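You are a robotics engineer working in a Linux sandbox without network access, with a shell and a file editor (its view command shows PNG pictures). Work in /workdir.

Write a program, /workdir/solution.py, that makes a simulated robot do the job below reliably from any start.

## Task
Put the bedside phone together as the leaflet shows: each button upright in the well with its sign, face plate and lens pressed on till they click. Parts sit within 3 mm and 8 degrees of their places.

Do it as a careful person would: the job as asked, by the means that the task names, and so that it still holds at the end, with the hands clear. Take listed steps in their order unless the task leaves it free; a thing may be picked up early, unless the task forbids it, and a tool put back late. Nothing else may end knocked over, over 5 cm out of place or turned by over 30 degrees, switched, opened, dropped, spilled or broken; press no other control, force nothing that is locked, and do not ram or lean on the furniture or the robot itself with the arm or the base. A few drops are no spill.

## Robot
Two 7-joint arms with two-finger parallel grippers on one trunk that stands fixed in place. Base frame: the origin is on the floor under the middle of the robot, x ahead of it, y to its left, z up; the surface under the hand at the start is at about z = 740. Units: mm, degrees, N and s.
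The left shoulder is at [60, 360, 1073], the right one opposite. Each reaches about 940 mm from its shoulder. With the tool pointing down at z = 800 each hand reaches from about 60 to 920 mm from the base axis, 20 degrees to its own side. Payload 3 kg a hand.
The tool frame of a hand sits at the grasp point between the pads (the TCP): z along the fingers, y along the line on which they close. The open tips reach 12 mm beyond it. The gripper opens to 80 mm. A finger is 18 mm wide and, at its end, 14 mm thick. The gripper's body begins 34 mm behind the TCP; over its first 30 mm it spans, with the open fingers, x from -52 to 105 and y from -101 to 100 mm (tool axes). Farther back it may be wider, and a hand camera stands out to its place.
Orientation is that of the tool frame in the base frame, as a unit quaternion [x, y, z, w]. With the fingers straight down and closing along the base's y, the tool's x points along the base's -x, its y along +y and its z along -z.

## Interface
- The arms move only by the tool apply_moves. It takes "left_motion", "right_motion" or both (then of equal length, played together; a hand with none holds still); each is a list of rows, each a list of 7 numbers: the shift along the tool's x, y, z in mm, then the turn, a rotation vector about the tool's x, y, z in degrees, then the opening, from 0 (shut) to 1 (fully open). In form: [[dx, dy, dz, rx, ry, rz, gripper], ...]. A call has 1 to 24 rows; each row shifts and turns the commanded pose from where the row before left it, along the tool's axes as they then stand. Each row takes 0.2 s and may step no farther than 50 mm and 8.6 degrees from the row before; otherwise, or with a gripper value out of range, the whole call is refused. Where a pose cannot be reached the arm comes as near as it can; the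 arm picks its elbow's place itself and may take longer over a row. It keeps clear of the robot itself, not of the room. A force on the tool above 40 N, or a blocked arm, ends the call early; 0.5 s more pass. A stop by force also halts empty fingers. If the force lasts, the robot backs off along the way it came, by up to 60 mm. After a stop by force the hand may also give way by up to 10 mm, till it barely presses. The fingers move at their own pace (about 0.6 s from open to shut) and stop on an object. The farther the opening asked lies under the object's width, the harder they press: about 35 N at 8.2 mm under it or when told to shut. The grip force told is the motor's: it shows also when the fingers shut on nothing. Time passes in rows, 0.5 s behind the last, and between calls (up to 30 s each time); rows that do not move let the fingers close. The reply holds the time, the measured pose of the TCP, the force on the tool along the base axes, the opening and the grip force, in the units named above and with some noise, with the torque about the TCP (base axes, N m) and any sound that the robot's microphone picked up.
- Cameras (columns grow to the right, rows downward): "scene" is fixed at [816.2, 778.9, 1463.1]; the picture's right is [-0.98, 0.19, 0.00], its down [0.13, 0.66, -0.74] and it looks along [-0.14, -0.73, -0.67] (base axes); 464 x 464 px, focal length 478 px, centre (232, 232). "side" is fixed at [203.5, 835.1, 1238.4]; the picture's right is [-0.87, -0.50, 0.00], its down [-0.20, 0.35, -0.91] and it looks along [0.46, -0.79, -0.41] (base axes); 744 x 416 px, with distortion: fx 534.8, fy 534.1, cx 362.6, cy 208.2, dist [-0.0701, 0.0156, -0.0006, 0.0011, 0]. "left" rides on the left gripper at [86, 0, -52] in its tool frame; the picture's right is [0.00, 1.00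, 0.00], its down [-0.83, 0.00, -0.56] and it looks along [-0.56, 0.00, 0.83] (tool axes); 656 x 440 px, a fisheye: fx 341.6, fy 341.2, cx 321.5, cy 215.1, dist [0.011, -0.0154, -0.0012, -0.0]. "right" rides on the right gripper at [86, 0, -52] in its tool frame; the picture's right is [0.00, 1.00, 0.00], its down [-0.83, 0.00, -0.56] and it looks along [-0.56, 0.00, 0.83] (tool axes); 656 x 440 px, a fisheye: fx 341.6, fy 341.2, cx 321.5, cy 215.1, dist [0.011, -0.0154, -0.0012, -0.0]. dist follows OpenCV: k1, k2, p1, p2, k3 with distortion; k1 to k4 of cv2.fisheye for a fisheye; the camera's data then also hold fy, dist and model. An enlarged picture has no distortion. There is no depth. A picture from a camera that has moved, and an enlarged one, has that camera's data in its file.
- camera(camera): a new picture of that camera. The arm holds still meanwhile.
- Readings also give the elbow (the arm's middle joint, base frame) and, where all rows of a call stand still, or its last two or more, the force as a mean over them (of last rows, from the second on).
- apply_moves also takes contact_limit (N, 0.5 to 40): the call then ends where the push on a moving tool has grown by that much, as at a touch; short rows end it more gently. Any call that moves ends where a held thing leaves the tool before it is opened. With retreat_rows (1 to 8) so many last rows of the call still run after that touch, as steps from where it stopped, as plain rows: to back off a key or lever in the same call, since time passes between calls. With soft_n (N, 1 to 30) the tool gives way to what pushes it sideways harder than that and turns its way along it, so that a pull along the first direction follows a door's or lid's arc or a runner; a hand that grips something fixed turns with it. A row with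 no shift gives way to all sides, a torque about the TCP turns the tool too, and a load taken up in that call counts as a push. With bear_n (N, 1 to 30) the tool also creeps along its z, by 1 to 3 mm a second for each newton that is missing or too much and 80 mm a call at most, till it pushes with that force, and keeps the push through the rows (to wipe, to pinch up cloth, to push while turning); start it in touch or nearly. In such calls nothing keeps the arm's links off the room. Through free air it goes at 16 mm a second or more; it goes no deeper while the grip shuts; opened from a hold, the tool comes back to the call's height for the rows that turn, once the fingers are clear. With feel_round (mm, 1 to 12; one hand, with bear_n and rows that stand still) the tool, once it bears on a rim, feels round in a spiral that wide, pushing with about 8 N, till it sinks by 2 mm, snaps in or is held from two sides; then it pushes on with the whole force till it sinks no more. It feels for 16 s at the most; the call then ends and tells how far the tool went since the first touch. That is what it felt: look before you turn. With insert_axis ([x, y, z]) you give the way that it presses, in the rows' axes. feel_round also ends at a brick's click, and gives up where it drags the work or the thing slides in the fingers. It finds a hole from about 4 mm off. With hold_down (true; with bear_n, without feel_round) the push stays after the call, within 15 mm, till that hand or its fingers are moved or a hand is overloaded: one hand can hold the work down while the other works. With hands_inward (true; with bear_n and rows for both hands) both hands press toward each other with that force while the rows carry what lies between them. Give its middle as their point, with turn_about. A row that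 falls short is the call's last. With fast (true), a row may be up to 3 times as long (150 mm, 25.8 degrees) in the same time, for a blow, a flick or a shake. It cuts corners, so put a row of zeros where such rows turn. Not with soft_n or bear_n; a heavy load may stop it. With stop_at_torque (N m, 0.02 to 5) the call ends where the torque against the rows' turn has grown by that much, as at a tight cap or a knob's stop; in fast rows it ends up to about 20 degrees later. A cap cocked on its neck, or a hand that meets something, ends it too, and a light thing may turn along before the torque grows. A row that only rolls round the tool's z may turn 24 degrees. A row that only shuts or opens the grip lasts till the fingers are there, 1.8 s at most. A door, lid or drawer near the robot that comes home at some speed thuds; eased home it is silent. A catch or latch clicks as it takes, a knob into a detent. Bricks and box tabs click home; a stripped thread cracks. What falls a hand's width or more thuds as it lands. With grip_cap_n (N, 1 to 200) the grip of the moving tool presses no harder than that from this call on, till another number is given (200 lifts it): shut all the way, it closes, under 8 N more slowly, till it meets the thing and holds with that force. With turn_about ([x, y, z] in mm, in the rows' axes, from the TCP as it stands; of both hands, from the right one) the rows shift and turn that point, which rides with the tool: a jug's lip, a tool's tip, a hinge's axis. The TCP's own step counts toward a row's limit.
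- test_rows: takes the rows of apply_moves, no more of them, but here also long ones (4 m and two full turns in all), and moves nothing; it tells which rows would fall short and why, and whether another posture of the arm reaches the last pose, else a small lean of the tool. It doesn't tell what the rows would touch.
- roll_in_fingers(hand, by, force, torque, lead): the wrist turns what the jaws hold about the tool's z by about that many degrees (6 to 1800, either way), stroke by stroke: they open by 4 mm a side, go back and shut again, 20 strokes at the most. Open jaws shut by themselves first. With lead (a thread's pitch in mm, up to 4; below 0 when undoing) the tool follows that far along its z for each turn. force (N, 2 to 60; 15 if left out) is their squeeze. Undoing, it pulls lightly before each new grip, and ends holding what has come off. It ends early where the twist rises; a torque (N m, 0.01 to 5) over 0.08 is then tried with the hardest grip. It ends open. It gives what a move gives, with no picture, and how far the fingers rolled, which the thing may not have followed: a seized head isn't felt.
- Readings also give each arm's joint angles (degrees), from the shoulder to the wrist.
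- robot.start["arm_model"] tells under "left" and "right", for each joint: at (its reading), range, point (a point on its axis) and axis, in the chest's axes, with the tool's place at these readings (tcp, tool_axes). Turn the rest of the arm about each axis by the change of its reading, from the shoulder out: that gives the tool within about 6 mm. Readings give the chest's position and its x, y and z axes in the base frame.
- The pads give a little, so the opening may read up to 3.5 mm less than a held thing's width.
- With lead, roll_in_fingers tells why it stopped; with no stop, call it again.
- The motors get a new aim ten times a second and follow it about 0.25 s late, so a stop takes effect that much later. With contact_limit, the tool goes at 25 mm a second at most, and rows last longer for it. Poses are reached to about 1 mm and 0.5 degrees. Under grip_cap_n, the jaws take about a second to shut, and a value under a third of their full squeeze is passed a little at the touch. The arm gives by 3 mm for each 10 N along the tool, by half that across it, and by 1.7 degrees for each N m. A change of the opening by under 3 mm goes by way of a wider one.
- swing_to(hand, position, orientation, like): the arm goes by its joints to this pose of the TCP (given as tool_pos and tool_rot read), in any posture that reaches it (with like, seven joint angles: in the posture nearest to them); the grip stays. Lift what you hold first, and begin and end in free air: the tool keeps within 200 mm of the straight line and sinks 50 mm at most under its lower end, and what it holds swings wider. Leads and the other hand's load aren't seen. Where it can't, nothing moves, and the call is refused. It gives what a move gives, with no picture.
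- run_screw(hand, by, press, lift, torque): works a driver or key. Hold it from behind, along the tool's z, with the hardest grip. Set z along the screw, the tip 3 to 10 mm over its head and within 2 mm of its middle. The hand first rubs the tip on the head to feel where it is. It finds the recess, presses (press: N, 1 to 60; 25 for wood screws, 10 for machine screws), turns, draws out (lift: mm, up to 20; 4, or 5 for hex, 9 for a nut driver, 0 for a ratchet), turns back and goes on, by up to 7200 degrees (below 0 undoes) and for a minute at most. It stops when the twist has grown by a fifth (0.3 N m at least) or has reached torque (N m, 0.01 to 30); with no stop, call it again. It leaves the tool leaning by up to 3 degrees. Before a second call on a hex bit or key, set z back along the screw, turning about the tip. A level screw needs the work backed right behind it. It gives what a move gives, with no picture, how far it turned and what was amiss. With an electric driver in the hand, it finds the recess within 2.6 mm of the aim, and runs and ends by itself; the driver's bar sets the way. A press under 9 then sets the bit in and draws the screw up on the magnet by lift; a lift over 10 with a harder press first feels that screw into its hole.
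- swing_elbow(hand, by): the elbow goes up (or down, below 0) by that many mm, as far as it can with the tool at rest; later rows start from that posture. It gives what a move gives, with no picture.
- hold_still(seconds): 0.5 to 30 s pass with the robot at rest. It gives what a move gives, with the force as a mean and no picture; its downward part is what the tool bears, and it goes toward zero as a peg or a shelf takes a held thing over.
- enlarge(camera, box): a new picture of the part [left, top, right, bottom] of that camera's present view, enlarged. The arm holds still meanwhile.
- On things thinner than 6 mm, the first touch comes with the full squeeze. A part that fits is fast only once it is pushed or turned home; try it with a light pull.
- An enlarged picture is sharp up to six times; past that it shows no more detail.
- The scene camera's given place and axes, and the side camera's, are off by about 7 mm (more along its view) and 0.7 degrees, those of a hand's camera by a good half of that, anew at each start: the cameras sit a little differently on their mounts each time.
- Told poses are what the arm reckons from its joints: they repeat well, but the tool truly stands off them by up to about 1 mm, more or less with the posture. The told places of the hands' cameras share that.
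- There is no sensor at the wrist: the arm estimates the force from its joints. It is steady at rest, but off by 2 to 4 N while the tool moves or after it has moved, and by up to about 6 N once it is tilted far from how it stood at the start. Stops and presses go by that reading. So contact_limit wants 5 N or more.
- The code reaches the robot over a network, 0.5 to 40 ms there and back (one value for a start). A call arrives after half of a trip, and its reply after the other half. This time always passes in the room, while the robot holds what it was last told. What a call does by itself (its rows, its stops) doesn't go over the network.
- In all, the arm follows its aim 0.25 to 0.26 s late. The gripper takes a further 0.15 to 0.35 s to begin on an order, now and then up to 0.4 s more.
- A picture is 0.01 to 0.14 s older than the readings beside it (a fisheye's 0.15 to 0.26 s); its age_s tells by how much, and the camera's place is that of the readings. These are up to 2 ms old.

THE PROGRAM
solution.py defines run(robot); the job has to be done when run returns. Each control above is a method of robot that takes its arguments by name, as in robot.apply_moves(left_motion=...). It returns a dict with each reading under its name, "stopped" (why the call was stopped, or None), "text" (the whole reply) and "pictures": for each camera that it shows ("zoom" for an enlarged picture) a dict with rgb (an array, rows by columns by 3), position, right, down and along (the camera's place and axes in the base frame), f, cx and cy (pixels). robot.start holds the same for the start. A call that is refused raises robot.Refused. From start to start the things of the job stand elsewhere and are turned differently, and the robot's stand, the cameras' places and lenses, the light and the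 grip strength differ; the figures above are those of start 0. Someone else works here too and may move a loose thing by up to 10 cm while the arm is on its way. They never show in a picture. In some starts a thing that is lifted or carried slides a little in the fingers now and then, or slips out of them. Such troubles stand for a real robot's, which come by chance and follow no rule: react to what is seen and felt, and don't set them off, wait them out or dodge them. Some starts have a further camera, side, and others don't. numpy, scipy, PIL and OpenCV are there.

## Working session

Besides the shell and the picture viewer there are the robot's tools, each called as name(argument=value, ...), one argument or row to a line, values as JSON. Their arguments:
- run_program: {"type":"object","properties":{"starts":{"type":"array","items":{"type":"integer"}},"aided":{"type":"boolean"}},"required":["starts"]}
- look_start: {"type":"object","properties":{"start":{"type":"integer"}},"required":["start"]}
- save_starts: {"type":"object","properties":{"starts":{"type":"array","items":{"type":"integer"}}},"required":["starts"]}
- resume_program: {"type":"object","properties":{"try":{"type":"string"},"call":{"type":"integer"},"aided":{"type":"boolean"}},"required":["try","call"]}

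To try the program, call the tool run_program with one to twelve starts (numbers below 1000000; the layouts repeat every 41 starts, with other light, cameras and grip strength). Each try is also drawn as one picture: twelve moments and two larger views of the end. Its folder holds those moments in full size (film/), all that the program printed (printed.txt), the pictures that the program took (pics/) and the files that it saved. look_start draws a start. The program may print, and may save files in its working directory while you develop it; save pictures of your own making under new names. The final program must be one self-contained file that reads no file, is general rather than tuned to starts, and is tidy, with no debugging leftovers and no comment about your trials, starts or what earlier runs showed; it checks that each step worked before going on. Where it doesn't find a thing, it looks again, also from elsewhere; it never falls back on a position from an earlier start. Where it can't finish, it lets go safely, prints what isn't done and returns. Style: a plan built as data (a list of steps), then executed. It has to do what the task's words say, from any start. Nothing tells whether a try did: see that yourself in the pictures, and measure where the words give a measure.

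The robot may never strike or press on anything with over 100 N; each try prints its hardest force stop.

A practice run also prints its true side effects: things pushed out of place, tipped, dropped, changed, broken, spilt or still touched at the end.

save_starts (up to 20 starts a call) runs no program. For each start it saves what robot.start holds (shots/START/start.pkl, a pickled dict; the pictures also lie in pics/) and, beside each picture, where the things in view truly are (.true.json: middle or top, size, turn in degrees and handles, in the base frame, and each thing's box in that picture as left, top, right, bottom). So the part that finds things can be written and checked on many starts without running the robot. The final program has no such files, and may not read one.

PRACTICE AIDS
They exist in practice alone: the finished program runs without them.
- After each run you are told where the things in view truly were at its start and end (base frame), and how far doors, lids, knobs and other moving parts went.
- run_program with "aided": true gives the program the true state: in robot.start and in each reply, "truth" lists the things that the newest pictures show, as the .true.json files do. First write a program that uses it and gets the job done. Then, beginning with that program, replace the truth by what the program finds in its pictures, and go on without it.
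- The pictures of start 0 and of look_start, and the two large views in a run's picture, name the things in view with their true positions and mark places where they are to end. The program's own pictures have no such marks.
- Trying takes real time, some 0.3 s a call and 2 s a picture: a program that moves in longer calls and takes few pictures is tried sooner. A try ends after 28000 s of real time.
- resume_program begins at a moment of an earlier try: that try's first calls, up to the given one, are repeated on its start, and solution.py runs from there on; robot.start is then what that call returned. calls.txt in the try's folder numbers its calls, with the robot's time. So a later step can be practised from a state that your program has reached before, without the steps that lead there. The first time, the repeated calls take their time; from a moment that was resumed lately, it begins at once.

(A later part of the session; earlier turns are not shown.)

```bash
cd /workdir; dev/mk; cat dev/an.py dev/v.py dev/lib.py dev/ends.py; cut -c1-700 runs/023_start41/log.txt | head -60
```

```text
import sys,re,glob
# prints only the moves of each run in which something was unusual
for run in sorted(r for a in sys.argv[1:] for r in glob.glob(a)):
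    L=open(run+'/log.txt').read().split('\n');out=[];w=0
    for l in L:
        odd='!!' in l or 'untwist' in l or re.search(r"<<\d+ (?!\{'heard': 'snap'\})",l) or l.count(' held#')>1 or 'wNone' in l or 'pulled' in l
        for tag,sh,v in re.findall(r'(pick|held|base|seat)#\d+ ([.\d]+)\[([^]]*)\]',l):
            v=[abs(float(x)) for x in v.split()]
            odd=odd or float(sh)<.48 or tag=='seat' and (max(v[:3])>2.2 or max(v[3:])>3) or tag=='held' and (max(v[:3])>3 or max(v[3:])>3)
        w+='wiggle' in l
        if odd:
            l=re.sub(r'-?0\.0\b','0',l);l=re.sub(r'([ [-])0\.',r'\1.',l);l=re.sub(r' grip [.\d]+','',l) if 'fingers' not in l else l
            l=re.sub(r'\[([^]]*)\]',lambda m:'' if len(m[1].split())==6 and all(re.fullmatch(r'-?[.\d]+',x) and abs(float(x))<1.6 for x in m[1].split()) else m[0],l)
            out.append('  '+l.replace('; the commanded pose is now the measured one','')[:520])
    print(run,f'{len(L)-3} moves, {w} wiggles');print('\n'.join(out)) if out else 0
from lib import *
# usage: v.py run idx... : draws logged fits
run=sys.argv[1];P=pickle.load(open(run+'/log.pkl','rb'))[0];parts=kit();ims=[];lab=[]
for a in sys.argv[2:]:
    i=int(a.rstrip('r'));tag,name,pic,m,pose,hand,op,exp=P[i]
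    j=i
    while P[j][2] is None: j-=1
    v=View(P[j][2],m);sh=BASE if tag=='base' else parts[name].shape
    ims.append(cv2.resize(draw(v,[] if a[-1]=='r' else [(sh,pose)],[(fingers(round(op)),hand,1)],gam=.6),(490,490),interpolation=cv2.INTER_AREA));lab.append(f'{i} {tag} {name}')
sheet(ims,min(4,len(ims)),'pics/a.png',lab)
import sys,glob,pickle,json,os
sys.path.insert(0,'/workdir/dev')
from util import sheet,load,C0
for f in sorted(glob.glob('/workdir/src/*.py')): exec(compile(open(f).read(),f,'exec'))
np.set_printoptions(suppress=True,linewidth=170,precision=2)
def draw(view,items,screens=(),gam=.55,flip=True,up=1):
    im=(255*(view.rgb/255.)**gam).astype(np.uint8)
    if up>1: im=cv2.resize(im,None,fx=up,fy=up,interpolation=cv2.INTER_CUBIC)
    for k,(shape,pose) in enumerate(items):
        p,_=shape.outline(pose,view,screens)
        for u,v in (view.project(carry(pose,p))+.5)*up-.5: cv2.circle(im,(int(u*16),int(v*16)),12,[(255,0,255),(0,255,0),(255,255,0)][k%3],-1,cv2.LINE_AA,4)
    return im[::-1,::-1] if flip else im
def show(p): return np.r_[p[:3,3],Rotation.from_matrix(p[:3,:3]).as_euler('ZYX',degrees=True)].round(2)
NAMES=dict(zip('one two three four five six seven eight nine star zero hash'.split(),'123456789*0#'))
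def truth(s):
    T={}
    for f in glob.glob(f'/workdir/shots/{s}/**/*.true.json',recursive=True):
        j=json.load(open(f));j=j if isinstance(j,list) else j['things']
        for t in j:
            w=t['name'].split()[0];T[NAMES.get(w,w)]=t
    return T
RUNS=[(s,f'runs/007_start{s}/log.pkl') for s in (2,10,14,15)]+[(s,f'runs/008_start{s}/log2.pkl') for s in (1,5,9,12,19)]
def LOG(*a): pass
class Fake:
    start=pickle.load(open('/workdir/shots/1/start.pkl','rb'))
def bench_of(run):
    P,cal,parts,lf=pickle.load(open(run+'/log.pkl','rb'));b=Bench(Fake());b.leaflet=lf
    for a in b.arms: a.mount,a.base=cal[a.name];b.base=a.base
    for k,(p,s) in parts.items(): b.parts[k].pose,b.parts[k].seated=p,s
    return b,P
import sys,glob
from PIL import Image,ImageDraw
runs=sorted(r for a in sys.argv[1:] for r in glob.glob(a));n=min(4,len(runs));S=450
o=Image.new('RGB',(S*n,S*((len(runs)+n-1)//n)))
for k,r in enumerate(runs):
    f=sorted(glob.glob(r+'/pics/*zoom.png'),key=lambda f:int(f.split('/')[-1].split('_')[0]))[-1]
    i=Image.open(f).convert('RGB').rotate(180).resize((S,S),Image.LANCZOS).point(lambda v:255*(v/255)**.6);ImageDraw.Draw(i).text((4,4),r[5:],fill='red');o.paste(i,(k%n*S,k//n*S))
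o.save('pics/a.png')
 cal 4 0.45 [725.6 69.4 739.5] cal 4 0.52 [725.7 70.1 739.7] leaflet 0.55 [149.3 -12.4 3.5] large 0.73 0.39 0.63 0.34 n:plunger.74 n:0.66 n:green.77 n:7.78 n:6.70 n:blue.82 n:1.71 n:red.67 n:4.73 n:9.67 n:sounder.58 n:lens.78 large 0.36 0.54 0.46 0.33 n:3.79 n:2.73 n:5.66 n:8.72 n:#.81 n:*.75 n:sounder.86 pull 0
red @65 l [-0 -10] w19 pick#0 0.73[-0.1 -2.3 -0.2 0.0 0.0 0.4] grip 17.70 !! TEST DROP rebase 0.77 n:red.75
red @83 l [180 10] w19 pick#1 0.77[1.4 -0.2 -0.2 0.0 0.0 0.2] grip 17.70 held#2 0.75[-1.2 1.4 0.2 0.3 0.4 0.0] base#3 0.57[0.1 0.8 0.1 -0.0 -0.0 -0.5] down 0 [0.1 0.4 0.2] seat#4 0.72[0.3 0.5 0.6 0.1 0.1 -0.2]
green @97 l [180 10] w19 pick#5 0.82[-1.7 -1.0 -0.2 0.0 0.0 0.0] grip 17.70 !! TEST DROP rebase 0.75 seat#6 0.38[-0.9 -0.6 -0.3 0.1 -0.1 -0.0] fallen#7 0.63[33 -36 42] lean 0
green @120 l [0 -0] wNone STAGE[-165 -105] pick#8 0.78[-0.0 0.9 0.0 -0.0 0.0 0.3] grip 20.80 down 0 [-0.0 -0.0 0.0] n:green.64
green @135 l [0 -10] w19 pick#9 0.80[0.1 0.9 0.0 0.0 0.0 -0.2] grip 17.70 held#10 0.65[1.1 0.3 0.1 0.8 0.7 0.0] base#11 0.78[-0.5 0.4 0.4 -0.0 0.0 0.6] down 7.00 [-0.0 -0.1 6.4] seat#12 0.74[-0.4 0.4 0.2 0.1 -0.4 -0.4]
blue @149 l [-0 -10] w19 pick#13 0.80[-1.0 -2.3 -0.2 0.0 0.0 0.2] grip 17.70 !! TEST DROP rebase 0.71 fallen#14 0.60[-39 -53 41] lean 0
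blue @170 l [0 -0] wNone STAGE[-165 -105] pick#15 0.85[-0.6 0.4 0.0 0.0 0.0 0.5] grip 20.80 down 0 [-0.3 0.3 -0.1] n:blue.67
blue @184 l [180 10] w19 pick#16 0.84[0.2 0.2 0.0 0.0 0.0 0.0] grip 17.70 held#17 0.75[-1.7 1.5 0.6 0.2 0.8 0.1] base#18 0.57[0.5 0.9 0.3 -0.0 -0.0 -0.0] down 7.00 [0.1 -0.3 6.7] seat#19 0.58[0.3 0.3 0.4 0.1 0.0 -0.5]
1 @197 l [0 0] w19 pick#20 0.85[1.0 -0.7 -0.2 0.0 0.0 0.1] grip 17.70 <<204 {'left hand out of reach, approached as far as the arm can': 'row 15 (row 15: the arm is stretched; short by 2.0 mm and 6.0 degrees)'}>> !! the left hand didn't get where it was sent rebase 0.71 n:1.65
1 @213 l [0 0] w19 pick#21 0.86[-0.1 0.4 0.0 0.0 0.0 0.0] grip 17.70 held#22 0.78[-1.0 -0.5 1.5 -1.1 -0.4 0.1] base#23 0.81[-0.7 0.5 0.4 -0.1 0.1 0.0] down 0 [-0.3 -0.1 1.0] seat#24 0.79[0.1 0.6 0.6 0.0 -0.0 0.2]
2 @225 r [0 0] w19 pick#25 0.89[-0.7 -0.2 0.0 0.0 0.0 -0.2] grip 17.70 !! TEST DROP rebase 0.70 seat#26 0.45[0.9 -0.3 0.4 0.4 0.2 -0.2]
3 @243 r [90 10] w15 pick#27 0.90[0.0 1.4 0.0 0.0 0.0 0.1] grip 13.80 !! TEST DROP rebase 0.69 fallen#28 0.73[71 -130 8] lean 97
3 @265 r [90 53] wNone STAGE[-165 -210] pick#29 0.89[0.7 0.5 -2.2 -0.0 0.0 1.1] grip 21.10 down 0 [0.2 -0.1 -0.1] n:3.75
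3 @279 r [180 0] w19 pick#30 0.92[0.1 1.5 0.0 0.0 0.0 0.3] grip 17.70 held#31 0.88[1.3 1.0 0.6 -0.2 0.2 -0.1] base#32 0.69[-0.6 0.2 -0.1 -0.0 -0.1 -0.1] down 7.25 [0.6 0.2 9.7] wiggle [0.8 0.4 9.4] wiggle [0.5 -0.0 9.2] held#33 0.86[-0.1 -0.1 0.2 0.0 0.1 -0.0] base#34 0.69[-0.8 0.2 0.1 -0.0 -0.1 -0.1] down 7.50 [0.4 0.4 9.7] wiggle [0.3 0.5 9.5] wiggle [0.5 0.4 9.4] !! it doesn't go in rebase 0.69 n:3.74
3 @309 r [180 0] w19 pick#35 0.92[-0.3 1.6 0.0 0.0 0.0 0.0] grip 17.70 held#36 0.87[1.2 1.3 1.0 0.4 0.1 -0.0] base#37 0.67[-0.8 0.6 0.1 -0.0 -0.1 -0.1] down 7.75 [0.5 0.2 9.8] wiggle [0.4 0.7 9.6] wiggle [0.4 0.1 9.5] held#38 0.85[0.0 -0.2 -0.1 -0.0 0.1 -0.0] base#39 0.68[-0.8 0.1 -0.0 -0.0 -0.1 -0.1] down 7.75 [0.5 -0.7 9.7] wiggle [0.4 0.1 9.5] wiggle [0.5 -0.0 9.2] !! it doesn't go in rebase 0.69 n:3.75
3 @339 r [180 0] w19 pick#40 0.92[0.1 1.5 0.0 0.0 0.0 0.0] grip 17.70 held#41 0.90[0.1 0.8 0.0 0.1 -0.2 0.0] base#42 0.65[-0.6 0.2 0.0 -0.0 -0.1 -0.1] down 7.75 [0.4 0.2 9.6] wiggle [0.3 -0.2 9.3] wiggle [0.4 0.4 9.4] held#43 0.84[0.6 0.2 0.9 -0.1 0.3 -0.0] base#44 0.65[-0.8 0.4 -0.1 -0.0 -0.1 -0.1] down 8.50 [-0.4 0.4 10.3] wiggle [0.9 0.5 10.5] wiggle [-0.2 0.4 10.3] !! it doesn't go in
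4 @364 r [0 0] w19 pick#45 0.91[0.4 -1.6 0.0 0.0 0.0 0.2] grip 17.70 !! TEST DROP rebase 0.67 n:3.66 fallen#46 0.30[-144 80 35] lean 66 fallen#47 0.39[-101 6 32] lean 70 fallen#48 0.48[-85 -76 72] lean 105
4 @396 l [-135 49] wNone STAGE[-105 -165] pick#49 0.32[1.7 -8.0 -6.8 -0.0 -0.0 2.1] !! it isn't where it was rebase 0.65 fallen#50 0.44[-95 6 33] lean 156 fallen#51 0.41[-78 96 20] lean 76 fallen#52 0.67[-71 50 34] lean 66
4 @418 l [135 -28] wNone STAGE[-195 -120] pick#53 0.88[-0.3 0.4 0.9 -0.0 0.0 0.4] grip 20.50 down 0 [0.6 0.3 0.7] n:4.65
4 @433 l [0 0] w19 pick#54 0.81[0.4 0.4 0.0 0.0 0.0 0.2] grip 17.70 held#55 0.78[-1.6 0.3 1.2 0.0 -0.4 0.1] base#56 0.74[-0.7 0.7 0.3 -0.0 0.1 -0.0] down 0 [0.1 -0.4 0.7] seat#57 0.79[-0.1 0.2 0.3 0.1 0.0 0.2]
5 @445 r [0 0] w19 pick#58 0.92[1.3 0.8 0.0 0.0 0.0 -0.4] grip 17.70 !! TEST DROP rebase 0.66 fallen#59 0.35[-217 129 18] lean 117 fallen#60 0.39[-119 35 75] lean 69 fallen#61 0.47[-85 -76 73] lean 105
5 @477 l [-180 49] wNone STAGE[-90 -255] pick#62 0.32[-1.8 -1.1 6.7 0.0 0.0 -3.5] !! it isn't where it was rebase 0.61 fallen#63 0.43[-80 96 22] lean 77 fallen#64 0.65[-67 62 35] lean 0
5 @495 l [0 0] wNone STAGE[-195 -120] pick#65 0.85[0.7 -0.5 -0.0 0.0 0.0 0.1] grip 16.60 down 0 [0.2 0.1 0.6] n:5.66
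5 @508 l [180 0] w19 pick#66 0.85[-0.6 -0.6 0.0 0.0 0.0 0.7] grip 17.70 held#67 0.81[2.5 -1.0 1.2 0.4 -0.9 0.1] base#68 0.60[-0.1 -0.6 0.3 0.0 -0.0 -0.6] down 8.75 [0.1 -0.4 8.9] seat#69 0.74[-0.4 -0.8 0.5 0.3 0.1 -0.2]
6 @520 l [180 10] w19 pick#70 0.81[-1.9 0.1 -0.2 0.0 0.0 0.3] grip 17.70 !! TEST DROP rebase 0.58 seat#71 0.37[0.5 -0.4 0.3 0.1 0.2 0.4] fallen#72 0.85[-87 93 9] lean 168 !! no hand can pick it up rebase 0.58 !! no hand can pick it up rebase 0.57 !! no hand can pick it up
7 @549 l [0 0] w19 pick#73 0.78[0.6 1.5 -0.2 0.0 0.0 0.2] grip 17.70 !! TEST DROP rebase 0.57 fallen#74 0.48[-80 96 20] lean 77 !! no hand can pick it up rebase 0.56 !! no hand can pick it up rebase 0.56 !! no hand can pick it up
8 @574 r [180 0] w19 pick#75 0.88[-0.9 1.9 0.0 0.0 0.0 -0.0] grip 17.70 !! TEST DROP rebase 0.60 seat#76 0.37[0.0 -0.1 -0.1 -0.0 0.1 -0.0] fallen#77 0.47[-74 -87 22] lean 161 fallen#78 0.44[-103 -59 21] lean 110 fallen#79 0.45[-22 -95 18] lean 75 seat#80 0.30[-0.3 -0.4 -0.3 0.0 -0.1 1.2] fallen#81 0.47[-64 -94 20] lean 68 fallen#82 0.43[-100 -69 27] lean 68 fallen#83 0.47[-37 -95 17] lean 78 !! no hand can pick it up rebase 0.60 !! no hand can pick it up rebase 0.60 !! no hand can pick it up
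9 @630 r [180 0] w19 pick#84 0.92[0.6 1.4 0.0 0.0 0.0 0.1] grip 17.70 held#85 0.84[-0.0 0.8 0.3 -0.0 -0.1 -0.0] base#86 0.52[-1.2 0.1 -0.2 -0.0 -0.1 -0.1] down 0 [0.7 0.2 16.3] wiggle [-0.6 -0.5 15.6] wiggle [-0.3 0.9 15.8] held#87 0.84[0.2 0.3 -0.5 -0.0 -0.2 -0.1] base#88 0.52[-0.5 0.4 -0.2 -0.0 -0.1 -0.1] down 0 [0.5 -0.8 13.7] wiggle [0.8 -0.5 13.8] wiggle [0.6 -0.4 13.4] !! it doesn't go in rebase 0.60 n:9.66
9 @660 r [180 0] w19 pick#89 0.92[0.2 0.9 0.0 0.0 0.0 0.1] grip 17.70 held#90 0.83[0.2 1.2 -0.1 0.0 -0.5 -0.0] base#91 0.53[-0.6 0.5 0.1 -0.0 -0.0 -0.1] down 0 [0.8 -0.2 14.0] wiggle [-0.0 -0.0 13.7] wiggle [0.2 -1.2 12.7] held#92 0.86[0.1 -0.5 -0.1 0.1 -0.1 -0.0] base#93 0.51[-0.8 0.3 -0.1 -0.0 -0.1 -0.1] down 0 [0.6 0.7 14.9] wiggle [-0.6 -0.7 13.4] wiggle [-0.3 -0.9 13.4] !! it doesn't go in rebase 0.59 n:9.66
9 @690 r [180 0] w19 pick#94 0.91[-0.0 1.1 0.0 0.0 0.0 0.1] grip 17.70 held#95 0.84[0.1 1.1 0.2 -0.1 -0.3 -0.1] base#96 0.51[-0.7 0.6 0.1 -0.0 -0.0 -0.1] down 0 [0.5 -0.5 14.2] wiggle [0.4 -0.5 14.1] wiggle [0.4 -0.5 14.1] held#97 0.85[0.1 -0.2 -0.1 0.0 -0.3 -0.0] base#98 0.52[-0.6 0.4 -0.0 -0.0 -0.1 -0.1] down 0 [0.1 0.7 15.0] wiggle [0.3 -0.5 14.1] wiggle [-0.1 -0.7 13.8] !! it doesn't go in rebase 0.60 n:9.66
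9 @720 r [180 0] w19 pick#99 0.92[0.0 0.9 0.0 0.0 0.0 0.1] grip 17.70 held#100 0.85[0.8 1.1 0.3 0.5 -0.1 0.0] base#101 0.53[-0.3 0.5 0.0 -0.0 -0.1 -0.1] down 0 [0.5 -0.4 14.2] wiggle [0.5 -0.3 14.1] wiggle [-0.6 -0.3 14.2] held#102 0.86[0.0 0.1 -0.2 -0.0 0.1 0.0] base#103 0.51[-0.5 0.8 -0.1 -0.0 -0.1 -0.1] down 0 [0.3 0.4 14.6] wiggle [-0.2 -0.8 13.8] wiggle [0.2 -0.6 13.8] !! it doesn't go in
* @745 r [0 0] w19 pick#104 0.90[1.1 1.3 0.0 0.0 0.0 -0.2] grip 17.70 held#105 0.82[0.2 0.4 0.7 -0.1 -0.3 0.0] base#106 0.67[0.1 0.0 -0.0 0.0 0.0 0.3] down 0 [-0.5 -0.2 0.7] seat#107 0.88[-0.2 -0.3 0.1 0.2 0.1 0.5]
0 @758 r [0 0] w19 pick#108 0.90[0.4 -1.2 0.0 0.0 0.0 -0.0] grip 17.70 held#109 0.82[-0.8 0.3 0.4 -0.3 -0.4 -0.0] base#110 0.64[0.4 0.0 -0.1 0.0 -0.0 -0.0] down 7.50 [0.3 0.7 9.7] wiggle [0.1 0.7 9.4] wiggle [0.0 0.6 9.2] held#111 0.82[-0.0 0.1 -0.0 0.0 -0.0 -0.0] base#112 0.59[0.5 0.0 -0.3 -0.0 -0.1 -0.0] down 7.50 [-0.4 0.6 9.4] wiggle [-0.4 0.5 9.4] wiggle [-0.3 0.5 9.2] !! it doesn't go in rebase 0.57 n:0.67 n:9.69
0 @789 r [0 0] w19 pick#113 0.91[0.6 -1.4 0.0 0.0 0.0 0.1] grip 17.70 held#114 0.83[-0.1 0.4 0.3 0.1 0.2 -0.1] base#115 0.62[0.5 -0.2 -0.1 0.0 -0.0 -0.0] down 8.00 [0.6 0.7 9.3] wiggle [-0.4 0.5 9.1] wiggle [0.6 0.8 9.0] held#116 0.78[-0.1 0.2 0.0 0.0 -0.0 -0.1] base#117 0.60[0.5 -0.2 -0.2 0.0 -0.1 -0.1] down 8.00 [-0.2 0.5 9.8] wiggle [0.2 0.9 9.5] wiggle [0.3 0.6 9.5] !! it doesn't go in rebase 0.57 n:0.70
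0 @820 r [0 0] w19 pick#118 0.91[0.6 -1.5 0.0 0.0 0.0 0.3] grip 17.70 held#119 0.79[-0.6 0.5 0.3 0.1 -0.3 -0.0] base#120 0.62[0.5 -0.1 -0.4 0.0 -0.0 -0.0] down 8.00 [0.6 0.5 9.9] wiggle [0.1 0.4 9.8] wiggle [-0.2 0.4 9.4] held#121 0.79[0.1 -0.1 0.3 -0.1 -0.0 0.0] base#122 0.61[0.7 -0.2 -0.1 -0.0 -0.0 -0.0] down 8.25 [0.3 0.4 9.7] wiggle [0.1 0.5 9.4] wiggle [0.2 0.5 9.5] !! it doesn't go in rebase 0.57 n:0.68
0 @851 r [0 0] w19 pick#123 0.90[0.8 -1.7 0.0 0.0 0.0 0.1] grip 17.70 held#124 0.80[-1.1 0.1 0.8 -0.4 -0.6 0.1] base#125 0.64[0.4 -0.3 0.1 -0.0 -0.0 -0.1] down 8.00 [-0.3 0.8 9.6] wiggle [0.1 0.5 9.5] wiggle [0.0 0.4 9.6] held#126 0.82[-0.0 0.2 -0.1 -0.0 -0.1 0.0] base#127 0.57[0.4 -0.2 0.0 -0.0 -0.0 -0.0] down 8.00 [0.4 0.4 10.3] wiggle [0.4 0.3 10.1] wiggle [0.5 0.6 10.0] !! it doesn't go in
# @876 r [180 0] w19 pick#128 0.91[-1.4 1.8 0.0 0.0 0.0 0.2] grip 17.70 held#129 0.87[0.1 0.6 0.0 -0.3 -0.2 -0.3] base#130 0.55[-0.7 0.4 -0.2 0.0 -0.0 -0.1] down 0 [2.6 3.0 25.8] wiggle [-0.6 -0.2 21.6] wiggle [0.3 -0.6 21.5] held#131 0.84[-0.3 0.3 0.5 0.2 0.8 0.1] base#132 0.54[-0.8 0.5 0.1 -0.0 -0.0 -0.1] down 0 [1.2 1.0 21.3] wiggle [0.8 -0.4 21.3] wiggle [-0.3 0.2 21.1] !! it doesn't go in rebase 0.56 n:#.74
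# @907 r [180 0] w19 pick#133 0.89[-0.6 1.4 0.0 0.0 0.0 0.1] grip 17.70 held#134 0.87[0.2 1.0 -0.1 0.1 -0.2 0.1] base#135 0.54[-0.8 0.4 -0.2 -0.0 -0.1 -0.2] down 0 [2.0 1.6 21.2] wiggle [0.5 0.0 21.2] wiggle [-0.4 0.4 21.2] held#136 0.83[-0.1 -0.0 0.5 -0.6 0.2 -0.4] base#137 0.56[-0.7 0.6 -0.0 0.0 -0.0 -0.1] down 0 [1.5 1.1 21.5] wiggle [-0.4 -0.6 21.7] wiggle [0.1 0.4 21.7] !! it doesn't go in rebase 0.56 n:#.74
# @938 r [180 0] w19 pick#138 0.89[-1.0 0.6 0.0 0.0 0.0 0.2] grip 17.70 held#139 0.85[1.2 0.9 0.4 0.0 0.4 0.0] base#140 0.54[-0.8 0.5 -0.1 0.0 -0.1 -0.1] down 0 [1.7 1.2 21.4] wiggle [0.6 0.0 21.6] wiggle [-0.3 0.6 21.3] held#141 0.86[-0.4 -0.7 0.8 -2.4 0.6 -0.1] base#142 0.56[-0.7 0.4 0.1 0.0 -0.0 -0.1] down 0 [2.3 0.8 22.1] wiggle [-1.1 0.2 22.1] wiggle [-0.1 -0.1 22.2] !! it doesn't go in rebase 0.56 n:#.75
# @969 r [180 0] w19 pick#143 0.89[-0.7 1.1 0.0 0.0 0.0 0.0] grip 17.70 held#144 0.87[0.2 0.6 -0.2 -0.1 -0.3 -0.0] base#145 0.56[-0.5 0.4 -0.4 0.1 -0.0 -0.0] down 0 [2.3 1.5 21.2] wiggle [0.4 -0.4 21.0] wiggle [-0.2 -0.3 21.3] held#146 0.87[0.2 -0.3 1.2 -1.9 0.8 -0.0] base#147 0.54[-0.6 0.5 -0.1 -0.0 -0.0 -0.1] down 0 [2.0 0.3 22.0] wiggle [0.0 0.7 22.0] wiggle [-0.8 -0.1 22.0] !! it doesn't go in confirm  seat#148 0.53[-0.6 0.7 -0.2 -0.0 -0.4 -0.1] seat#149 0.61[-0.4 0.3 -0.1 -0.2 -0.3 0.7] seat#150 0.62[-0.6 0.1 -0.2 -0.0 -0.3 -0.8] seat#151 0.62[-0.2 0.1 0.1 -0.1 -0.2 0.3] seat#152 0.29[1.1 -0.1 0.5 0.1 0.0 -0.3] seat#153 0.21[-0.5 0.7 -0.3 -0.3 0.0 -0.4] seat#154 0.55[-0.2 -0.1 0.1 -0.0 
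2 @1089 l [-90 0] w15 pick#222 0.86[-0.1 1.8 1.4 0.2 -0.0 -0.3] !! it isn't where it was
face plate @1093 l [-90 0] w16 pick#223 0.70[-1.0 0.7 -0.2 0.0 0.0 0.3] grip 15.10 !! TEST DROP rebase 0.44 rebase 0.44 rebase 0.51 fallen#224 0.64[-9 68 39] lean 0
face plate @1115 l [0 0] wNone STAGE[-150 -225] pick#225 0.60[0.8 -0.3 -0.0 0.0 0.0 0.2] grip 15.10 down 0 [4.0 -2.2 18.4] n:#.73 fallen#226 0.55[-141 -229 24] lean 21
face plate @1135 r [0 -1] wNone STAGE[-150 -225] pick#227 0.75[-0.3 -0.9 0.4 0.0 0.0 -0.1] grip 15.10 <<1143 stopped in row 7 (right hand): the force on the tool passed its limit at 40 N (the readings are from after the stop); the commande>> down 0 [4.5 2.3 16.5] fallen#228 0.60[-138 -226 24] lean 21
face plate @1152 r [0 -1] wNone STAGE[-150 -225] pick#229 0.73[-0.7 -0.1 0.4 0.0 0.0 -0.2] grip 15.10 down 0 [4.7 2.8 15.5] fallen#230 0.61[-145 -228 24] lean 21
face plate @1169 r [0 -1] wNone STAGE[-150 -225] pick#231 0.74[-0.6 -0.9 0.4 0.0 -0.0 -0.1] grip 15.10 down 0 [3.6 2.7 15.6] large 0.34 0.25 0.25 0.25 fallen#232 0.58[-147 -228 27] lean 13
face plate @1187 r [0 -0] wNone STAGE[-150 -225] pick#233 0.72[-0.2 1.6 -0.5 -0.0 0.0 -0.3] grip 15.10 down 0 [4.7 0.5 13.6] fallen#234 0.56[-144 -216 24] lean 21
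face plate @1206 r [0 1] wNone STAGE[-150 -225] pick#235 0.74[-0.5 -2.3 -1.1 0.0 -0.0 0.1] grip 15.30 down 0 [3.3 1.2 15.4] large 0.34 0.25 0.24 0.25 fallen#236 0.54[-147 -228 28] lean 13
face plate @1227 r [0 -0] wNone STAGE[-150 -225] pick#237 0.73[-0.2 -1.2 0.2 0.0 0.0 0.3] grip 15.10 down 0 [4.0 2.3 14.5] !! no hand can take it to its place rebase 0.58 fallen#238 0.63[-148 -221 29] lean 15
face plate @1246 r [0 0] wNone STAGE[-150 -225] pick#239 0.73[0.1 1.2 0.0 -0.0 -0.0 -0.4] grip 15.30 down 0 [5.0 1.4 15.4] fallen#240 0.62[-145 -214 25] lean 21
face plate @1266 r [0 1] wNone STAGE[-150 -225] pick#241 0.73[0.4 -1.9 -0.7 -0.0 -0.0 -0.1] grip 15.10 down 0 [3.4 1.7 14.9] fallen#242 0.56[-149 -226 28] lean 13
face plate @1285 r [0 -3] wNone STAGE[-150 -225] pick#243 0.72[-0.0 2.0 -0.2 0.0 -0.0 -0.2] grip 15.10 down 0 [2.9 0.8 13.5] fallen#244 0.44[-148 -218 24] lean 21 n:None.64 n:None.62 n:None.62 fallen#245 0.57[-148 -218 24] lean 21
face plate @1344 r [90 1] wNone STAGE[60 -255] pick#246 0.74[0.2 -2.0 -0.7 -0.0 -0.0 -0.2] grip 15.10 down 0 [-0.3 0.1 -0.3] large 0.43 0.80 0.76 0.41
face plate @1358 r [-180 0] w16 STAGE[60 -255] pick#247 0.74[-1.3 0.2 0.0 0.0 0.0 -0.0] grip 15.10 held#248 0.71[-1.3 1.1 0.5 0.3 0.3 -0.3] down 0 [0.3 0.2 0.5] seat#249 0.75[0.3 0.5 0.0 0.0 0.0 -0.0]
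face plate @1370 r [90 -10] w16 pick#250 0.75[0.6 0.7 0.0 0.0 0.0 -0.1] grip 15.10 held#251 0.76[0.4 0.7 0.7 -0.3 0.2 -0.0] base#252 0.67[0.3 0.8 0.5 -0.2 0.0 -0.0] down 6 [0.1 -0.2 13.0] wiggle [0.9 0.4 10.4] wiggle [1.5 -1.1 8.1] seat#253 0.24[1.5 0.4 0.5 -0.1 -0.8 0.0] !! it doesn't sit right rebase 0.47 seat#254 0.21[-0.1 -0.0 0.1 0.1 -1.8 -0.1] fallen#255 0.65[-6 -36 49] lean 7
face plate @1398 l [0 -10] wNone STAGE[-15 210] pick#256 0.60[1.8 0.6 0.2 0.0 -0.0 1.0] grip 15.10 down 0 [-0.1 0.2 0.6] large 0.78 0.41 0.76 0.43
face plate @1412 l [-90 0] w16 pick#257 0.71[0.4 0.0 0.0 0.0 0.0 -0.0] grip 15.10 held#258 0.58[1.1 0.4 0.4 0.1 0.0 -0.1] base#259 0.78[0.9 0.8 0.2 0.3 0.1 0.0] down 6 [0.7 0.1 9.8] wiggle [1.3 -0.1 8.3] seat#260 0.15[0.2 0.1 0.8 -0.1 -0.0 0.4] !! it doesn't sit right press [0.6 0.2 6.5] press [0.7 -0.2 6.4] !! it didn't click rebase 0.46 press [0.1 -0.2 6.6] press [0.3 -0.0 6.6] !! it didn't click rebase 0.46 press [0.1 0.2 6.5] press [0.6 -0.1 6.5] !! it didn't click rebase 0.45 press [0.6 -0.0 6.8] press [0.9 0.2 6.7] !! it didn't click
lens @1464 l [180 20] w37.8 pick#261 0.86[-0.4 -0.3 0.0 0.0 0.0 -0.3] grip 36.90 !! TEST DROP rebase 0.44 rebase 0.44 rebase 0.44 rebase 0.44 rebase 0.44 rebase 0.44 !! the base wasn't found press [1.2 -0.6 -4.0] press [0.3 -0.4 -4.3] !! it didn't click rebase 0.43 rebase 0.30 rebase 0.43 rebase 0.44 rebase 0.44 rebase 0.42 !! the base wasn't found
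sounder @1495 l [-150 -10] w36 pick#262 0.86[-0.2 -1.0 0.0 0.0 0.0 0.2] grip 34.30 !! TEST DROP rebase 0.43 rebase 0.43 rebase 0.43 rebase 0.43 rebase 0.43 rebase 0.32 !! the base wasn't found
```

run_program(
  starts=[92,93,97,100,51,52,56,59],
)

```text
start 92: the program ran to its end; ended at 657 s after 370 calls; force stops 0; side effects: none; picture: runs/024_start92/film.png
truly, at the start (base frame, mm): one button middle [597.0, 3.0, 751.0], turned -131.0 degrees; two button middle [553.0, -255.0, 751.0], turned -138.0 degrees; three button middle [760.0, -233.0, 751.0], turned -166.0 degrees; four button middle [838.0, -224.0, 751.0], turned -36.0 degrees; five button middle [579.0, -209.0, 751.0], turned 52.0 degrees; six button middle [658.0, -144.0, 751.0], turned 138.0 degrees; seven button middle [614.0, -99.0, 751.0], turned -176.0 degrees; eight button middle [751.0, -292.0, 751.0], turned 110.0 degrees; nine button middle [542.0, 82.0, 751.0], turned 47.0 degrees; star button middle [798.0, -300.0, 751.0], turned -136.0 degrees; zero button middle [709.0, -278.0, 751.0], turned -111.0 degrees; hash button middle [609.0, -342.0, 751.0], turned 65.0 degrees; red service button middle [758.0, -156.0, 751.0], turned -131.0 degrees; green service button middle [646.0, -407.0, 751.0], turned 39.0 degrees; blue service button middle [905.0, -350.0, 751.0], turned 43.0 degrees; hook plunger middle [598.0, 193.0, 752.0], turned 172.0 degrees
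truly, at the end (base frame, mm): one button middle [773.0, 12.0, 771.0], turned -90.0 degrees; two button middle [773.0, -15.0, 771.0], turned -90.0 degrees; three button middle [773.0, -43.0, 771.0], turned -90.0 degrees; four button middle [749.0, 12.0, 771.0], turned -90.0 degrees; five button middle [749.0, -15.0, 771.0], turned -90.0 degrees; six button middle [749.0, -44.0, 771.0], turned -89.0 degrees; seven button middle [725.0, 13.0, 771.0], turned -90.0 degrees; eight button middle [725.0, -16.0, 771.0], turned -90.0 degrees; nine button middle [725.0, -44.0, 771.0], turned -90.0 degrees; star button middle [701.0, 12.0, 771.0], turned -90.0 degrees; zero button middle [701.0, -16.0, 771.0], turned -90.0 degrees; hash button middle [701.0, -44.0, 771.0], turned -89.0 degrees; red service button middle [833.0, 12.0, 771.0], turned -90.0 degrees; green service button middle [833.0, -15.0, 771.0], turned -91.0 degrees; blue service button middle [833.0, -44.0, 771.0], turned 91.0 degrees; hook plunger middle [800.0, 84.0, 770.0], turned 0.0 degrees

start 93: the program ran to its end; ended at 649 s after 365 calls; force stops 0; side effects: none; picture: runs/024_start93/film.png
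truly, at the start (base frame, mm): one button middle [733.0, -212.0, 751.0], turned 83.0 degrees; two button middle [489.0, 62.0, 751.0], turned 27.0 degrees; three button middle [566.0, -54.0, 751.0], turned -98.0 degrees; four button middle [453.0, 168.0, 751.0], turned 124.0 degrees; five button middle [909.0, -151.0, 751.0], turned -129.0 degrees; six button middle [565.0, -157.0, 751.0], turned 119.0 degrees; seven button middle [547.0, -102.0, 751.0], turned 175.0 degrees; eight button middle [661.0, -56.0, 751.0], turned -94.0 degrees; nine button middle [567.0, -253.0, 751.0], turned -133.0 degrees; star button middle [537.0, 104.0, 751.0], turned 165.0 degrees; zero button middle [739.0, -12.0, 751.0], turned -68.0 degrees; hash button middle [720.0, -157.0, 751.0], turned -123.0 degrees; red service button middle [795.0, -122.0, 751.0], turned -143.0 degrees; green service button middle [612.0, -159.0, 751.0], turned -144.0 degrees; blue service button middle [461.0, -184.0, 751.0], turned 174.0 degrees; hook plunger middle [452.0, 11.0, 752.0], turned 137.0 degrees
truly, at the end (base frame, mm): one button middle [672.0, 112.0, 771.0], turned -90.0 degrees; two button middle [672.0, 84.0, 771.0], turned -90.0 degrees; three button middle [673.0, 56.0, 771.0], turned -91.0 degrees; four button middle [649.0, 112.0, 771.0], turned -91.0 degrees; five button middle [648.0, 84.0, 771.0], turned -90.0 degrees; six button middle [648.0, 56.0, 771.0], turned -90.0 degrees; seven button middle [624.0, 113.0, 771.0], turned -90.0 degrees; eight button middle [624.0, 84.0, 771.0], turned -90.0 degrees; nine button middle [625.0, 56.0, 771.0], turned -90.0 degrees; star button middle [600.0, 113.0, 771.0], turned -90.0 degrees; zero button middle [601.0, 84.0, 771.0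], turned -90.0 degrees; hash button middle [601.0, 56.0, 771.0], turned -91.0 degrees; red service button middle [732.0, 112.0, 771.0], turned -90.0 degrees; green service button middle [733.0, 84.0, 771.0], turned 90.0 degrees; blue service button middle [733.0, 56.0, 771.0], turned 89.0 degrees; hook plunger middle [699.0, 184.0, 770.0], turned -180.0 degrees
put button * in its well: it isn't where it was

start 97: the program ran to its end; ended at 873 s after 469 calls; force stops 0; side effects: none; picture: runs/024_start97/film.png
truly, at the start (base frame, mm): one button middle [811.0, -109.0, 751.0], turned 106.0 degrees; two button middle [598.0, 267.0, 751.0], turned 43.0 degrees; three button middle [672.0, 31.0, 751.0], turned -161.0 degrees; four button middle [669.0, -180.0, 751.0], turned 171.0 degrees; five button middle [700.0, -272.0, 751.0], turned 88.0 degrees; six button middle [802.0, -325.0, 751.0], turned -97.0 degrees; seven button middle [664.0, -45.0, 751.0], turned -42.0 degrees; eight button middle [926.0, -204.0, 751.0], turned -24.0 degrees; nine button middle [663.0, 90.0, 751.0], turned 139.0 degrees; star button middle [629.0, -3.0, 751.0], turned 84.0 degrees; zero button middle [802.0, -193.0, 751.0], turned -74.0 degrees; hash button middle [612.0, -195.0, 751.0], turned -51.0 degrees; red service button middle [597.0, 138.0, 751.0], turned -166.0 degrees; green service button middle [769.0, -67.0, 751.0], turned 152.0 degrees; blue service button middle [825.0, -266.0, 751.0], turned 42.0 degrees; hook plunger middle [730.0, -112.0, 752.0], turned 43.0 degrees
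truly, at the end (base frame, mm): one button middle [799.0, 113.0, 771.0], turned -91.0 degrees; two button middle [799.0, 85.0, 771.0], turned -90.0 degrees; three button middle [799.0, 56.0, 771.0], turned -90.0 degrees; four button middle [775.0, 112.0, 771.0], turned -89.0 degrees; five button middle [775.0, 85.0, 771.0], turned -90.0 degrees; six button middle [775.0, 57.0, 771.0], turned -90.0 degrees; seven button middle [751.0, 113.0, 771.0], turned -90.0 degrees; eight button middle [751.0, 85.0, 771.0], turned -90.0 degrees; nine button middle [751.0, 57.0, 771.0], turned -90.0 degrees; star button middle [728.0, 113.0, 771.0], turned -90.0 degrees; zero button middle [727.0, 84.0, 771.0], turned -90.0 degrees; hash button middle [727.0, 57.0, 771.0], turned 90.0 degrees; red service button middle [859.0, 113.0, 771.0], turned 90.0 degrees; green service button middle [859.0, 85.0, 771.0], turned 90.0 degrees; blue service button middle [859.0, 57.0, 771.0], turned 90.0 degrees; hook plunger middle [826.0, 184.0, 770.0], turned 90.0 degrees
put button blue in its well: it isn't where it was

start 100: the program ran to its end; ended at 689 s after 382 calls; force stops 0; side effects: none; picture: runs/024_start100/film.png
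truly, at the start (base frame, mm): one button middle [610.0, -67.0, 751.0], turned 39.0 degrees; two button middle [781.0, -102.0, 751.0], turned 37.0 degrees; three button middle [818.0, -230.0, 751.0], turned -30.0 degrees; four button middle [559.0, 74.0, 751.0], turned -29.0 degrees; five button middle [677.0, -135.0, 751.0], turned -78.0 degrees; six button middle [560.0, 131.0, 751.0], turned 96.0 degrees; seven button middle [622.0, 9.0, 751.0], turned 144.0 degrees; eight button middle [671.0, -80.0, 751.0], turned 65.0 degrees; nine button middle [679.0, -241.0, 751.0], turned 26.0 degrees; star button middle [612.0, 67.0, 751.0], turned -30.0 degrees; zero button middle [546.0, -12.0, 751.0], turned 139.0 degrees; hash button middle [610.0, -254.0, 751.0], turned 48.0 degrees; red service button middle [704.0, -351.0, 751.0], turned 85.0 degrees; green service button middle [565.0, 187.0, 751.0], turned -100.0 degrees; blue service button middle [731.0, -213.0, 751.0], turned 36.0 degrees; hook plunger middle [636.0, 151.0, 752.0], turned 158.0 degrees
truly, at the end (base frame, mm): one button middle [773.0, 62.0, 771.0], turned -90.0 degrees; two button middle [773.0, 34.0, 771.0], turned -89.0 degrees; three button middle [773.0, 6.0, 771.0], turned -89.0 degrees; four button middle [749.0, 63.0, 771.0], turned -90.0 degrees; five button middle [750.0, 34.0, 771.0], turned -89.0 degrees; six button middle [749.0, 6.0, 771.0], turned -90.0 degrees; seven button middle [725.0, 63.0, 771.0], turned -90.0 degrees; eight button middle [725.0, 35.0, 771.0], turned -90.0 degrees; nine button middle [726.0, 6.0, 771.0], turned -90.0 degrees; star button middle [701.0, 62.0, 771.0], turned 91.0 degrees; zero button middle [701.0, 34.0, 771.0], turned -89.0 degrees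; hash button middle [701.0, 6.0, 771.0], turned -90.0 degrees; red service button middle [833.0, 62.0, 771.0], turned 90.0 degrees; green service button middle [833.0, 35.0, 771.0], turned 90.0 degrees; blue service button middle [834.0, 6.0, 771.0], turned -90.0 degrees; hook plunger middle [800.0, 134.0, 770.0], turned 0.0 degrees
put button 7 in its well: the fingers didn't get it

start 51: the program ran to its end; ended at 86 s after 48 calls; force stops 0; side effects: none; picture: runs/024_start51/film.png
truly, at the start (base frame, mm): one button middle [597.0, 3.0, 751.0], turned -131.0 degrees; two button middle [553.0, -255.0, 751.0], turned -138.0 degrees; three button middle [760.0, -233.0, 751.0], turned -166.0 degrees; four button middle [838.0, -224.0, 751.0], turned -36.0 degrees; five button middle [579.0, -209.0, 751.0], turned 52.0 degrees; six button middle [658.0, -144.0, 751.0], turned 138.0 degrees; seven button middle [614.0, -99.0, 751.0], turned -176.0 degrees; eight button middle [751.0, -292.0, 751.0], turned 110.0 degrees; nine button middle [542.0, 82.0, 751.0], turned 47.0 degrees; star button middle [798.0, -300.0, 751.0], turned -136.0 degrees; zero button middle [709.0, -278.0, 751.0], turned -111.0 degrees; hash button middle [609.0, -342.0, 751.0], turned 65.0 degrees; red service button middle [758.0, -156.0, 751.0], turned -131.0 degrees; green service button middle [646.0, -407.0, 751.0], turned 39.0 degrees; blue service button middle [905.0, -350.0, 751.0], turned 43.0 degrees; hook plunger middle [598.0, 193.0, 752.0], turned 172.0 degrees
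truly, at the end (base frame, mm): one button middle [597.0, 3.0, 751.0], turned -131.0 degrees; two button middle [553.0, -255.0, 751.0], turned -138.0 degrees; three button middle [760.0, -233.0, 751.0], turned -166.0 degrees; four button middle [838.0, -224.0, 751.0], turned -36.0 degrees; five button middle [579.0, -209.0, 751.0], turned 52.0 degrees; six button middle [658.0, -144.0, 751.0], turned 138.0 degrees; seven button middle [614.0, -99.0, 751.0], turned -176.0 degrees; eight button middle [751.0, -292.0, 751.0], turned 110.0 degrees; nine button middle [542.0, 82.0, 751.0], turned 47.0 degrees; star button middle [798.0, -300.0, 751.0], turned -136.0 degrees; zero button middle [709.0, -278.0, 751.0], turned -111.0 degrees; hash button middle [609.0, -342.0, 751.0], turned 65.0 degrees; red service button middle [758.0, -156.0, 751.0], turned -131.0 degrees; green service button middle [646.0, -407.0, 751.0], turned 39.0 degrees; blue service button middle [905.0, -350.0, 751.0], turned 43.0 degrees; hook plunger middle [598.0, 193.0, 752.0], turned 172.0 degrees
calibrate the right camera: the right camera doesn't see the base
calibrate the right camera: the right camera doesn't see the base
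calibrate the right camera: the right camera doesn't see the base
calibrate the right camera: the right camera doesn't see the base
not done: calibrate the right camera
not done: find the leaflet
not done: find the parts
not done: note what else is on the table
not done: bring the base within reach
not done: put button red in its well
not done: put button green in its well
not done: put button blue in its well
not done: put button 1 in its well
not done: put button 2 in its well
not done: put button 3 in its well
not done: put button 4 in its well
not done: put button 5 in its well
not done: put button 6 in its well
not done: put button 7 in its well
not done: put button 8 in its well
not done: put button 9 in its well
not done: put button * in its well
not done: put button 0 in its well
not done: put button # in its well
not done: check the buttons
not done: lay the face plate on
not done: press the face plate till it clicks
not done: set the lens on
not done: press the lens till it clicks
not done: put the sounder in
not done: put the plunger in
not done: check the sounder and the plunger
not done: lay the handset in its cradle
not done: check the finished phone

start 52: the program ran to its end; ended at 614 s after 352 calls; force stops 0; side effects: none; picture: runs/024_start52/film.png
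truly, at the start (base frame, mm): one button middle [733.0, -212.0, 751.0], turned 83.0 degrees; two button middle [489.0, 62.0, 751.0], turned 27.0 degrees; three button middle [566.0, -54.0, 751.0], turned -98.0 degrees; four button middle [453.0, 168.0, 751.0], turned 124.0 degrees; five button middle [909.0, -151.0, 751.0], turned -129.0 degrees; six button middle [565.0, -157.0, 751.0], turned 119.0 degrees; seven button middle [547.0, -102.0, 751.0], turned 175.0 degrees; eight button middle [661.0, -56.0, 751.0], turned -94.0 degrees; nine button middle [567.0, -253.0, 751.0], turned -133.0 degrees; star button middle [537.0, 104.0, 751.0], turned 165.0 degrees; zero button middle [739.0, -12.0, 751.0], turned -68.0 degrees; hash button middle [720.0, -157.0, 751.0], turned -123.0 degrees; red service button middle [795.0, -122.0, 751.0], turned -143.0 degrees; green service button middle [612.0, -159.0, 751.0], turned -144.0 degrees; blue service button middle [461.0, -184.0, 751.0], turned 174.0 degrees; hook plunger middle [452.0, 11.0, 752.0], turned 137.0 degrees
truly, at the end (base frame, mm): one button middle [674.0, 112.0, 771.0], turned -90.0 degrees; two button middle [673.0, 84.0, 771.0], turned -90.0 degrees; three button middle [673.0, 57.0, 771.0], turned -89.0 degrees; four button middle [649.0, 112.0, 771.0], turned -90.0 degrees; five button middle [649.0, 85.0, 771.0], turned -90.0 degrees; six button middle [649.0, 56.0, 771.0], turned -90.0 degrees; seven button middle [625.0, 112.0, 771.0], turned -90.0 degrees; eight button middle [625.0, 84.0, 771.0], turned -90.0 degrees; nine button middle [625.0, 56.0, 771.0], turned -91.0 degrees; star button middle [601.0, 112.0, 771.0], turned -90.0 degrees; zero button middle [601.0, 85.0, 771.0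], turned -90.0 degrees; hash button middle [601.0, 56.0, 771.0], turned -90.0 degrees; red service button middle [733.0, 112.0, 771.0], turned -90.0 degrees; green service button middle [733.0, 85.0, 771.0], turned 90.0 degrees; blue service button middle [733.0, 56.0, 771.0], turned 90.0 degrees; hook plunger middle [700.0, 184.0, 770.0], turned -180.0 degrees

start 56: the program ran to its end; ended at 877 s after 475 calls; force stops 0; side effects: none; picture: runs/024_start56/film.png
truly, at the start (base frame, mm): one button middle [811.0, -109.0, 751.0], turned 106.0 degrees; two button middle [598.0, 267.0, 751.0], turned 43.0 degrees; three button middle [672.0, 31.0, 751.0], turned -161.0 degrees; four button middle [669.0, -180.0, 751.0], turned 171.0 degrees; five button middle [700.0, -272.0, 751.0], turned 88.0 degrees; six button middle [802.0, -325.0, 751.0], turned -97.0 degrees; seven button middle [664.0, -45.0, 751.0], turned -42.0 degrees; eight button middle [926.0, -204.0, 751.0], turned -24.0 degrees; nine button middle [663.0, 90.0, 751.0], turned 139.0 degrees; star button middle [629.0, -3.0, 751.0], turned 84.0 degrees; zero button middle [802.0, -193.0, 751.0], turned -74.0 degrees; hash button middle [612.0, -195.0, 751.0], turned -51.0 degrees; red service button middle [597.0, 138.0, 751.0], turned -166.0 degrees; green service button middle [769.0, -67.0, 751.0], turned 152.0 degrees; blue service button middle [825.0, -266.0, 751.0], turned 42.0 degrees; hook plunger middle [730.0, -112.0, 752.0], turned 43.0 degrees
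truly, at the end (base frame, mm): one button middle [800.0, 112.0, 771.0], turned -90.0 degrees; two button middle [800.0, 84.0, 771.0], turned -89.0 degrees; three button middle [800.0, 57.0, 771.0], turned -90.0 degrees; four button middle [777.0, 113.0, 771.0], turned -90.0 degrees; five button middle [776.0, 84.0, 771.0], turned -90.0 degrees; six button middle [776.0, 56.0, 771.0], turned -90.0 degrees; seven button middle [752.0, 113.0, 771.0], turned -90.0 degrees; eight button middle [752.0, 84.0, 771.0], turned -90.0 degrees; nine button middle [752.0, 57.0, 771.0], turned -91.0 degrees; star button middle [728.0, 113.0, 771.0], turned -90.0 degrees; zero button middle [728.0, 85.0, 771.0], turned -90.0 degrees; hash button middle [728.0, 57.0, 771.0], turned 90.0 degrees; red service button middle [860.0, 112.0, 771.0], turned 90.0 degrees; green service button middle [860.0, 85.0, 771.0], turned -90.0 degrees; blue service button middle [860.0, 57.0, 771.0], turned -90.0 degrees; hook plunger middle [827.0, 185.0, 770.0], turned 90.0 degrees

start 59: the program ran to its end; ended at 660 s after 370 calls; force stops 0; side effects: none; picture: runs/024_start59/film.png
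truly, at the start (base frame, mm): one button middle [610.0, -67.0, 751.0], turned 39.0 degrees; two button middle [781.0, -102.0, 751.0], turned 37.0 degrees; three button middle [818.0, -230.0, 751.0], turned -30.0 degrees; four button middle [559.0, 74.0, 751.0], turned -29.0 degrees; five button middle [677.0, -135.0, 751.0], turned -78.0 degrees; six button middle [560.0, 131.0, 751.0], turned 96.0 degrees; seven button middle [622.0, 9.0, 751.0], turned 144.0 degrees; eight button middle [671.0, -80.0, 751.0], turned 65.0 degrees; nine button middle [679.0, -241.0, 751.0], turned 26.0 degrees; star button middle [612.0, 67.0, 751.0], turned -30.0 degrees; zero button middle [546.0, -12.0, 751.0], turned 139.0 degrees; hash button middle [610.0, -254.0, 751.0], turned 48.0 degrees; red service button middle [704.0, -351.0, 751.0], turned 85.0 degrees; green service button middle [565.0, 187.0, 751.0], turned -100.0 degrees; blue service button middle [731.0, -213.0, 751.0], turned 36.0 degrees; hook plunger middle [636.0, 151.0, 752.0], turned 158.0 degrees
truly, at the end (base frame, mm): one button middle [772.0, 63.0, 771.0], turned -90.0 degrees; two button middle [772.0, 35.0, 771.0], turned -90.0 degrees; three button middle [772.0, 6.0, 771.0], turned -90.0 degrees; four button middle [749.0, 62.0, 771.0], turned -90.0 degrees; five button middle [748.0, 35.0, 771.0], turned -90.0 degrees; six button middle [748.0, 6.0, 771.0], turned -90.0 degrees; seven button middle [725.0, 63.0, 771.0], turned -90.0 degrees; eight button middle [724.0, 35.0, 771.0], turned -90.0 degrees; nine button middle [724.0, 6.0, 771.0], turned -90.0 degrees; star button middle [701.0, 63.0, 771.0], turned -90.0 degrees; zero button middle [700.0, 35.0, 771.0], turned -90.0 degrees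; hash button middle [700.0, 7.0, 771.0], turned -90.0 degrees; red service button middle [833.0, 62.0, 771.0], turned 90.0 degrees; green service button middle [832.0, 34.0, 771.0], turned 90.0 degrees; blue service button middle [832.0, 6.0, 771.0], turned -90.0 degrees; hook plunger middle [799.0, 134.0, 770.0], turned 180.0 degrees
```

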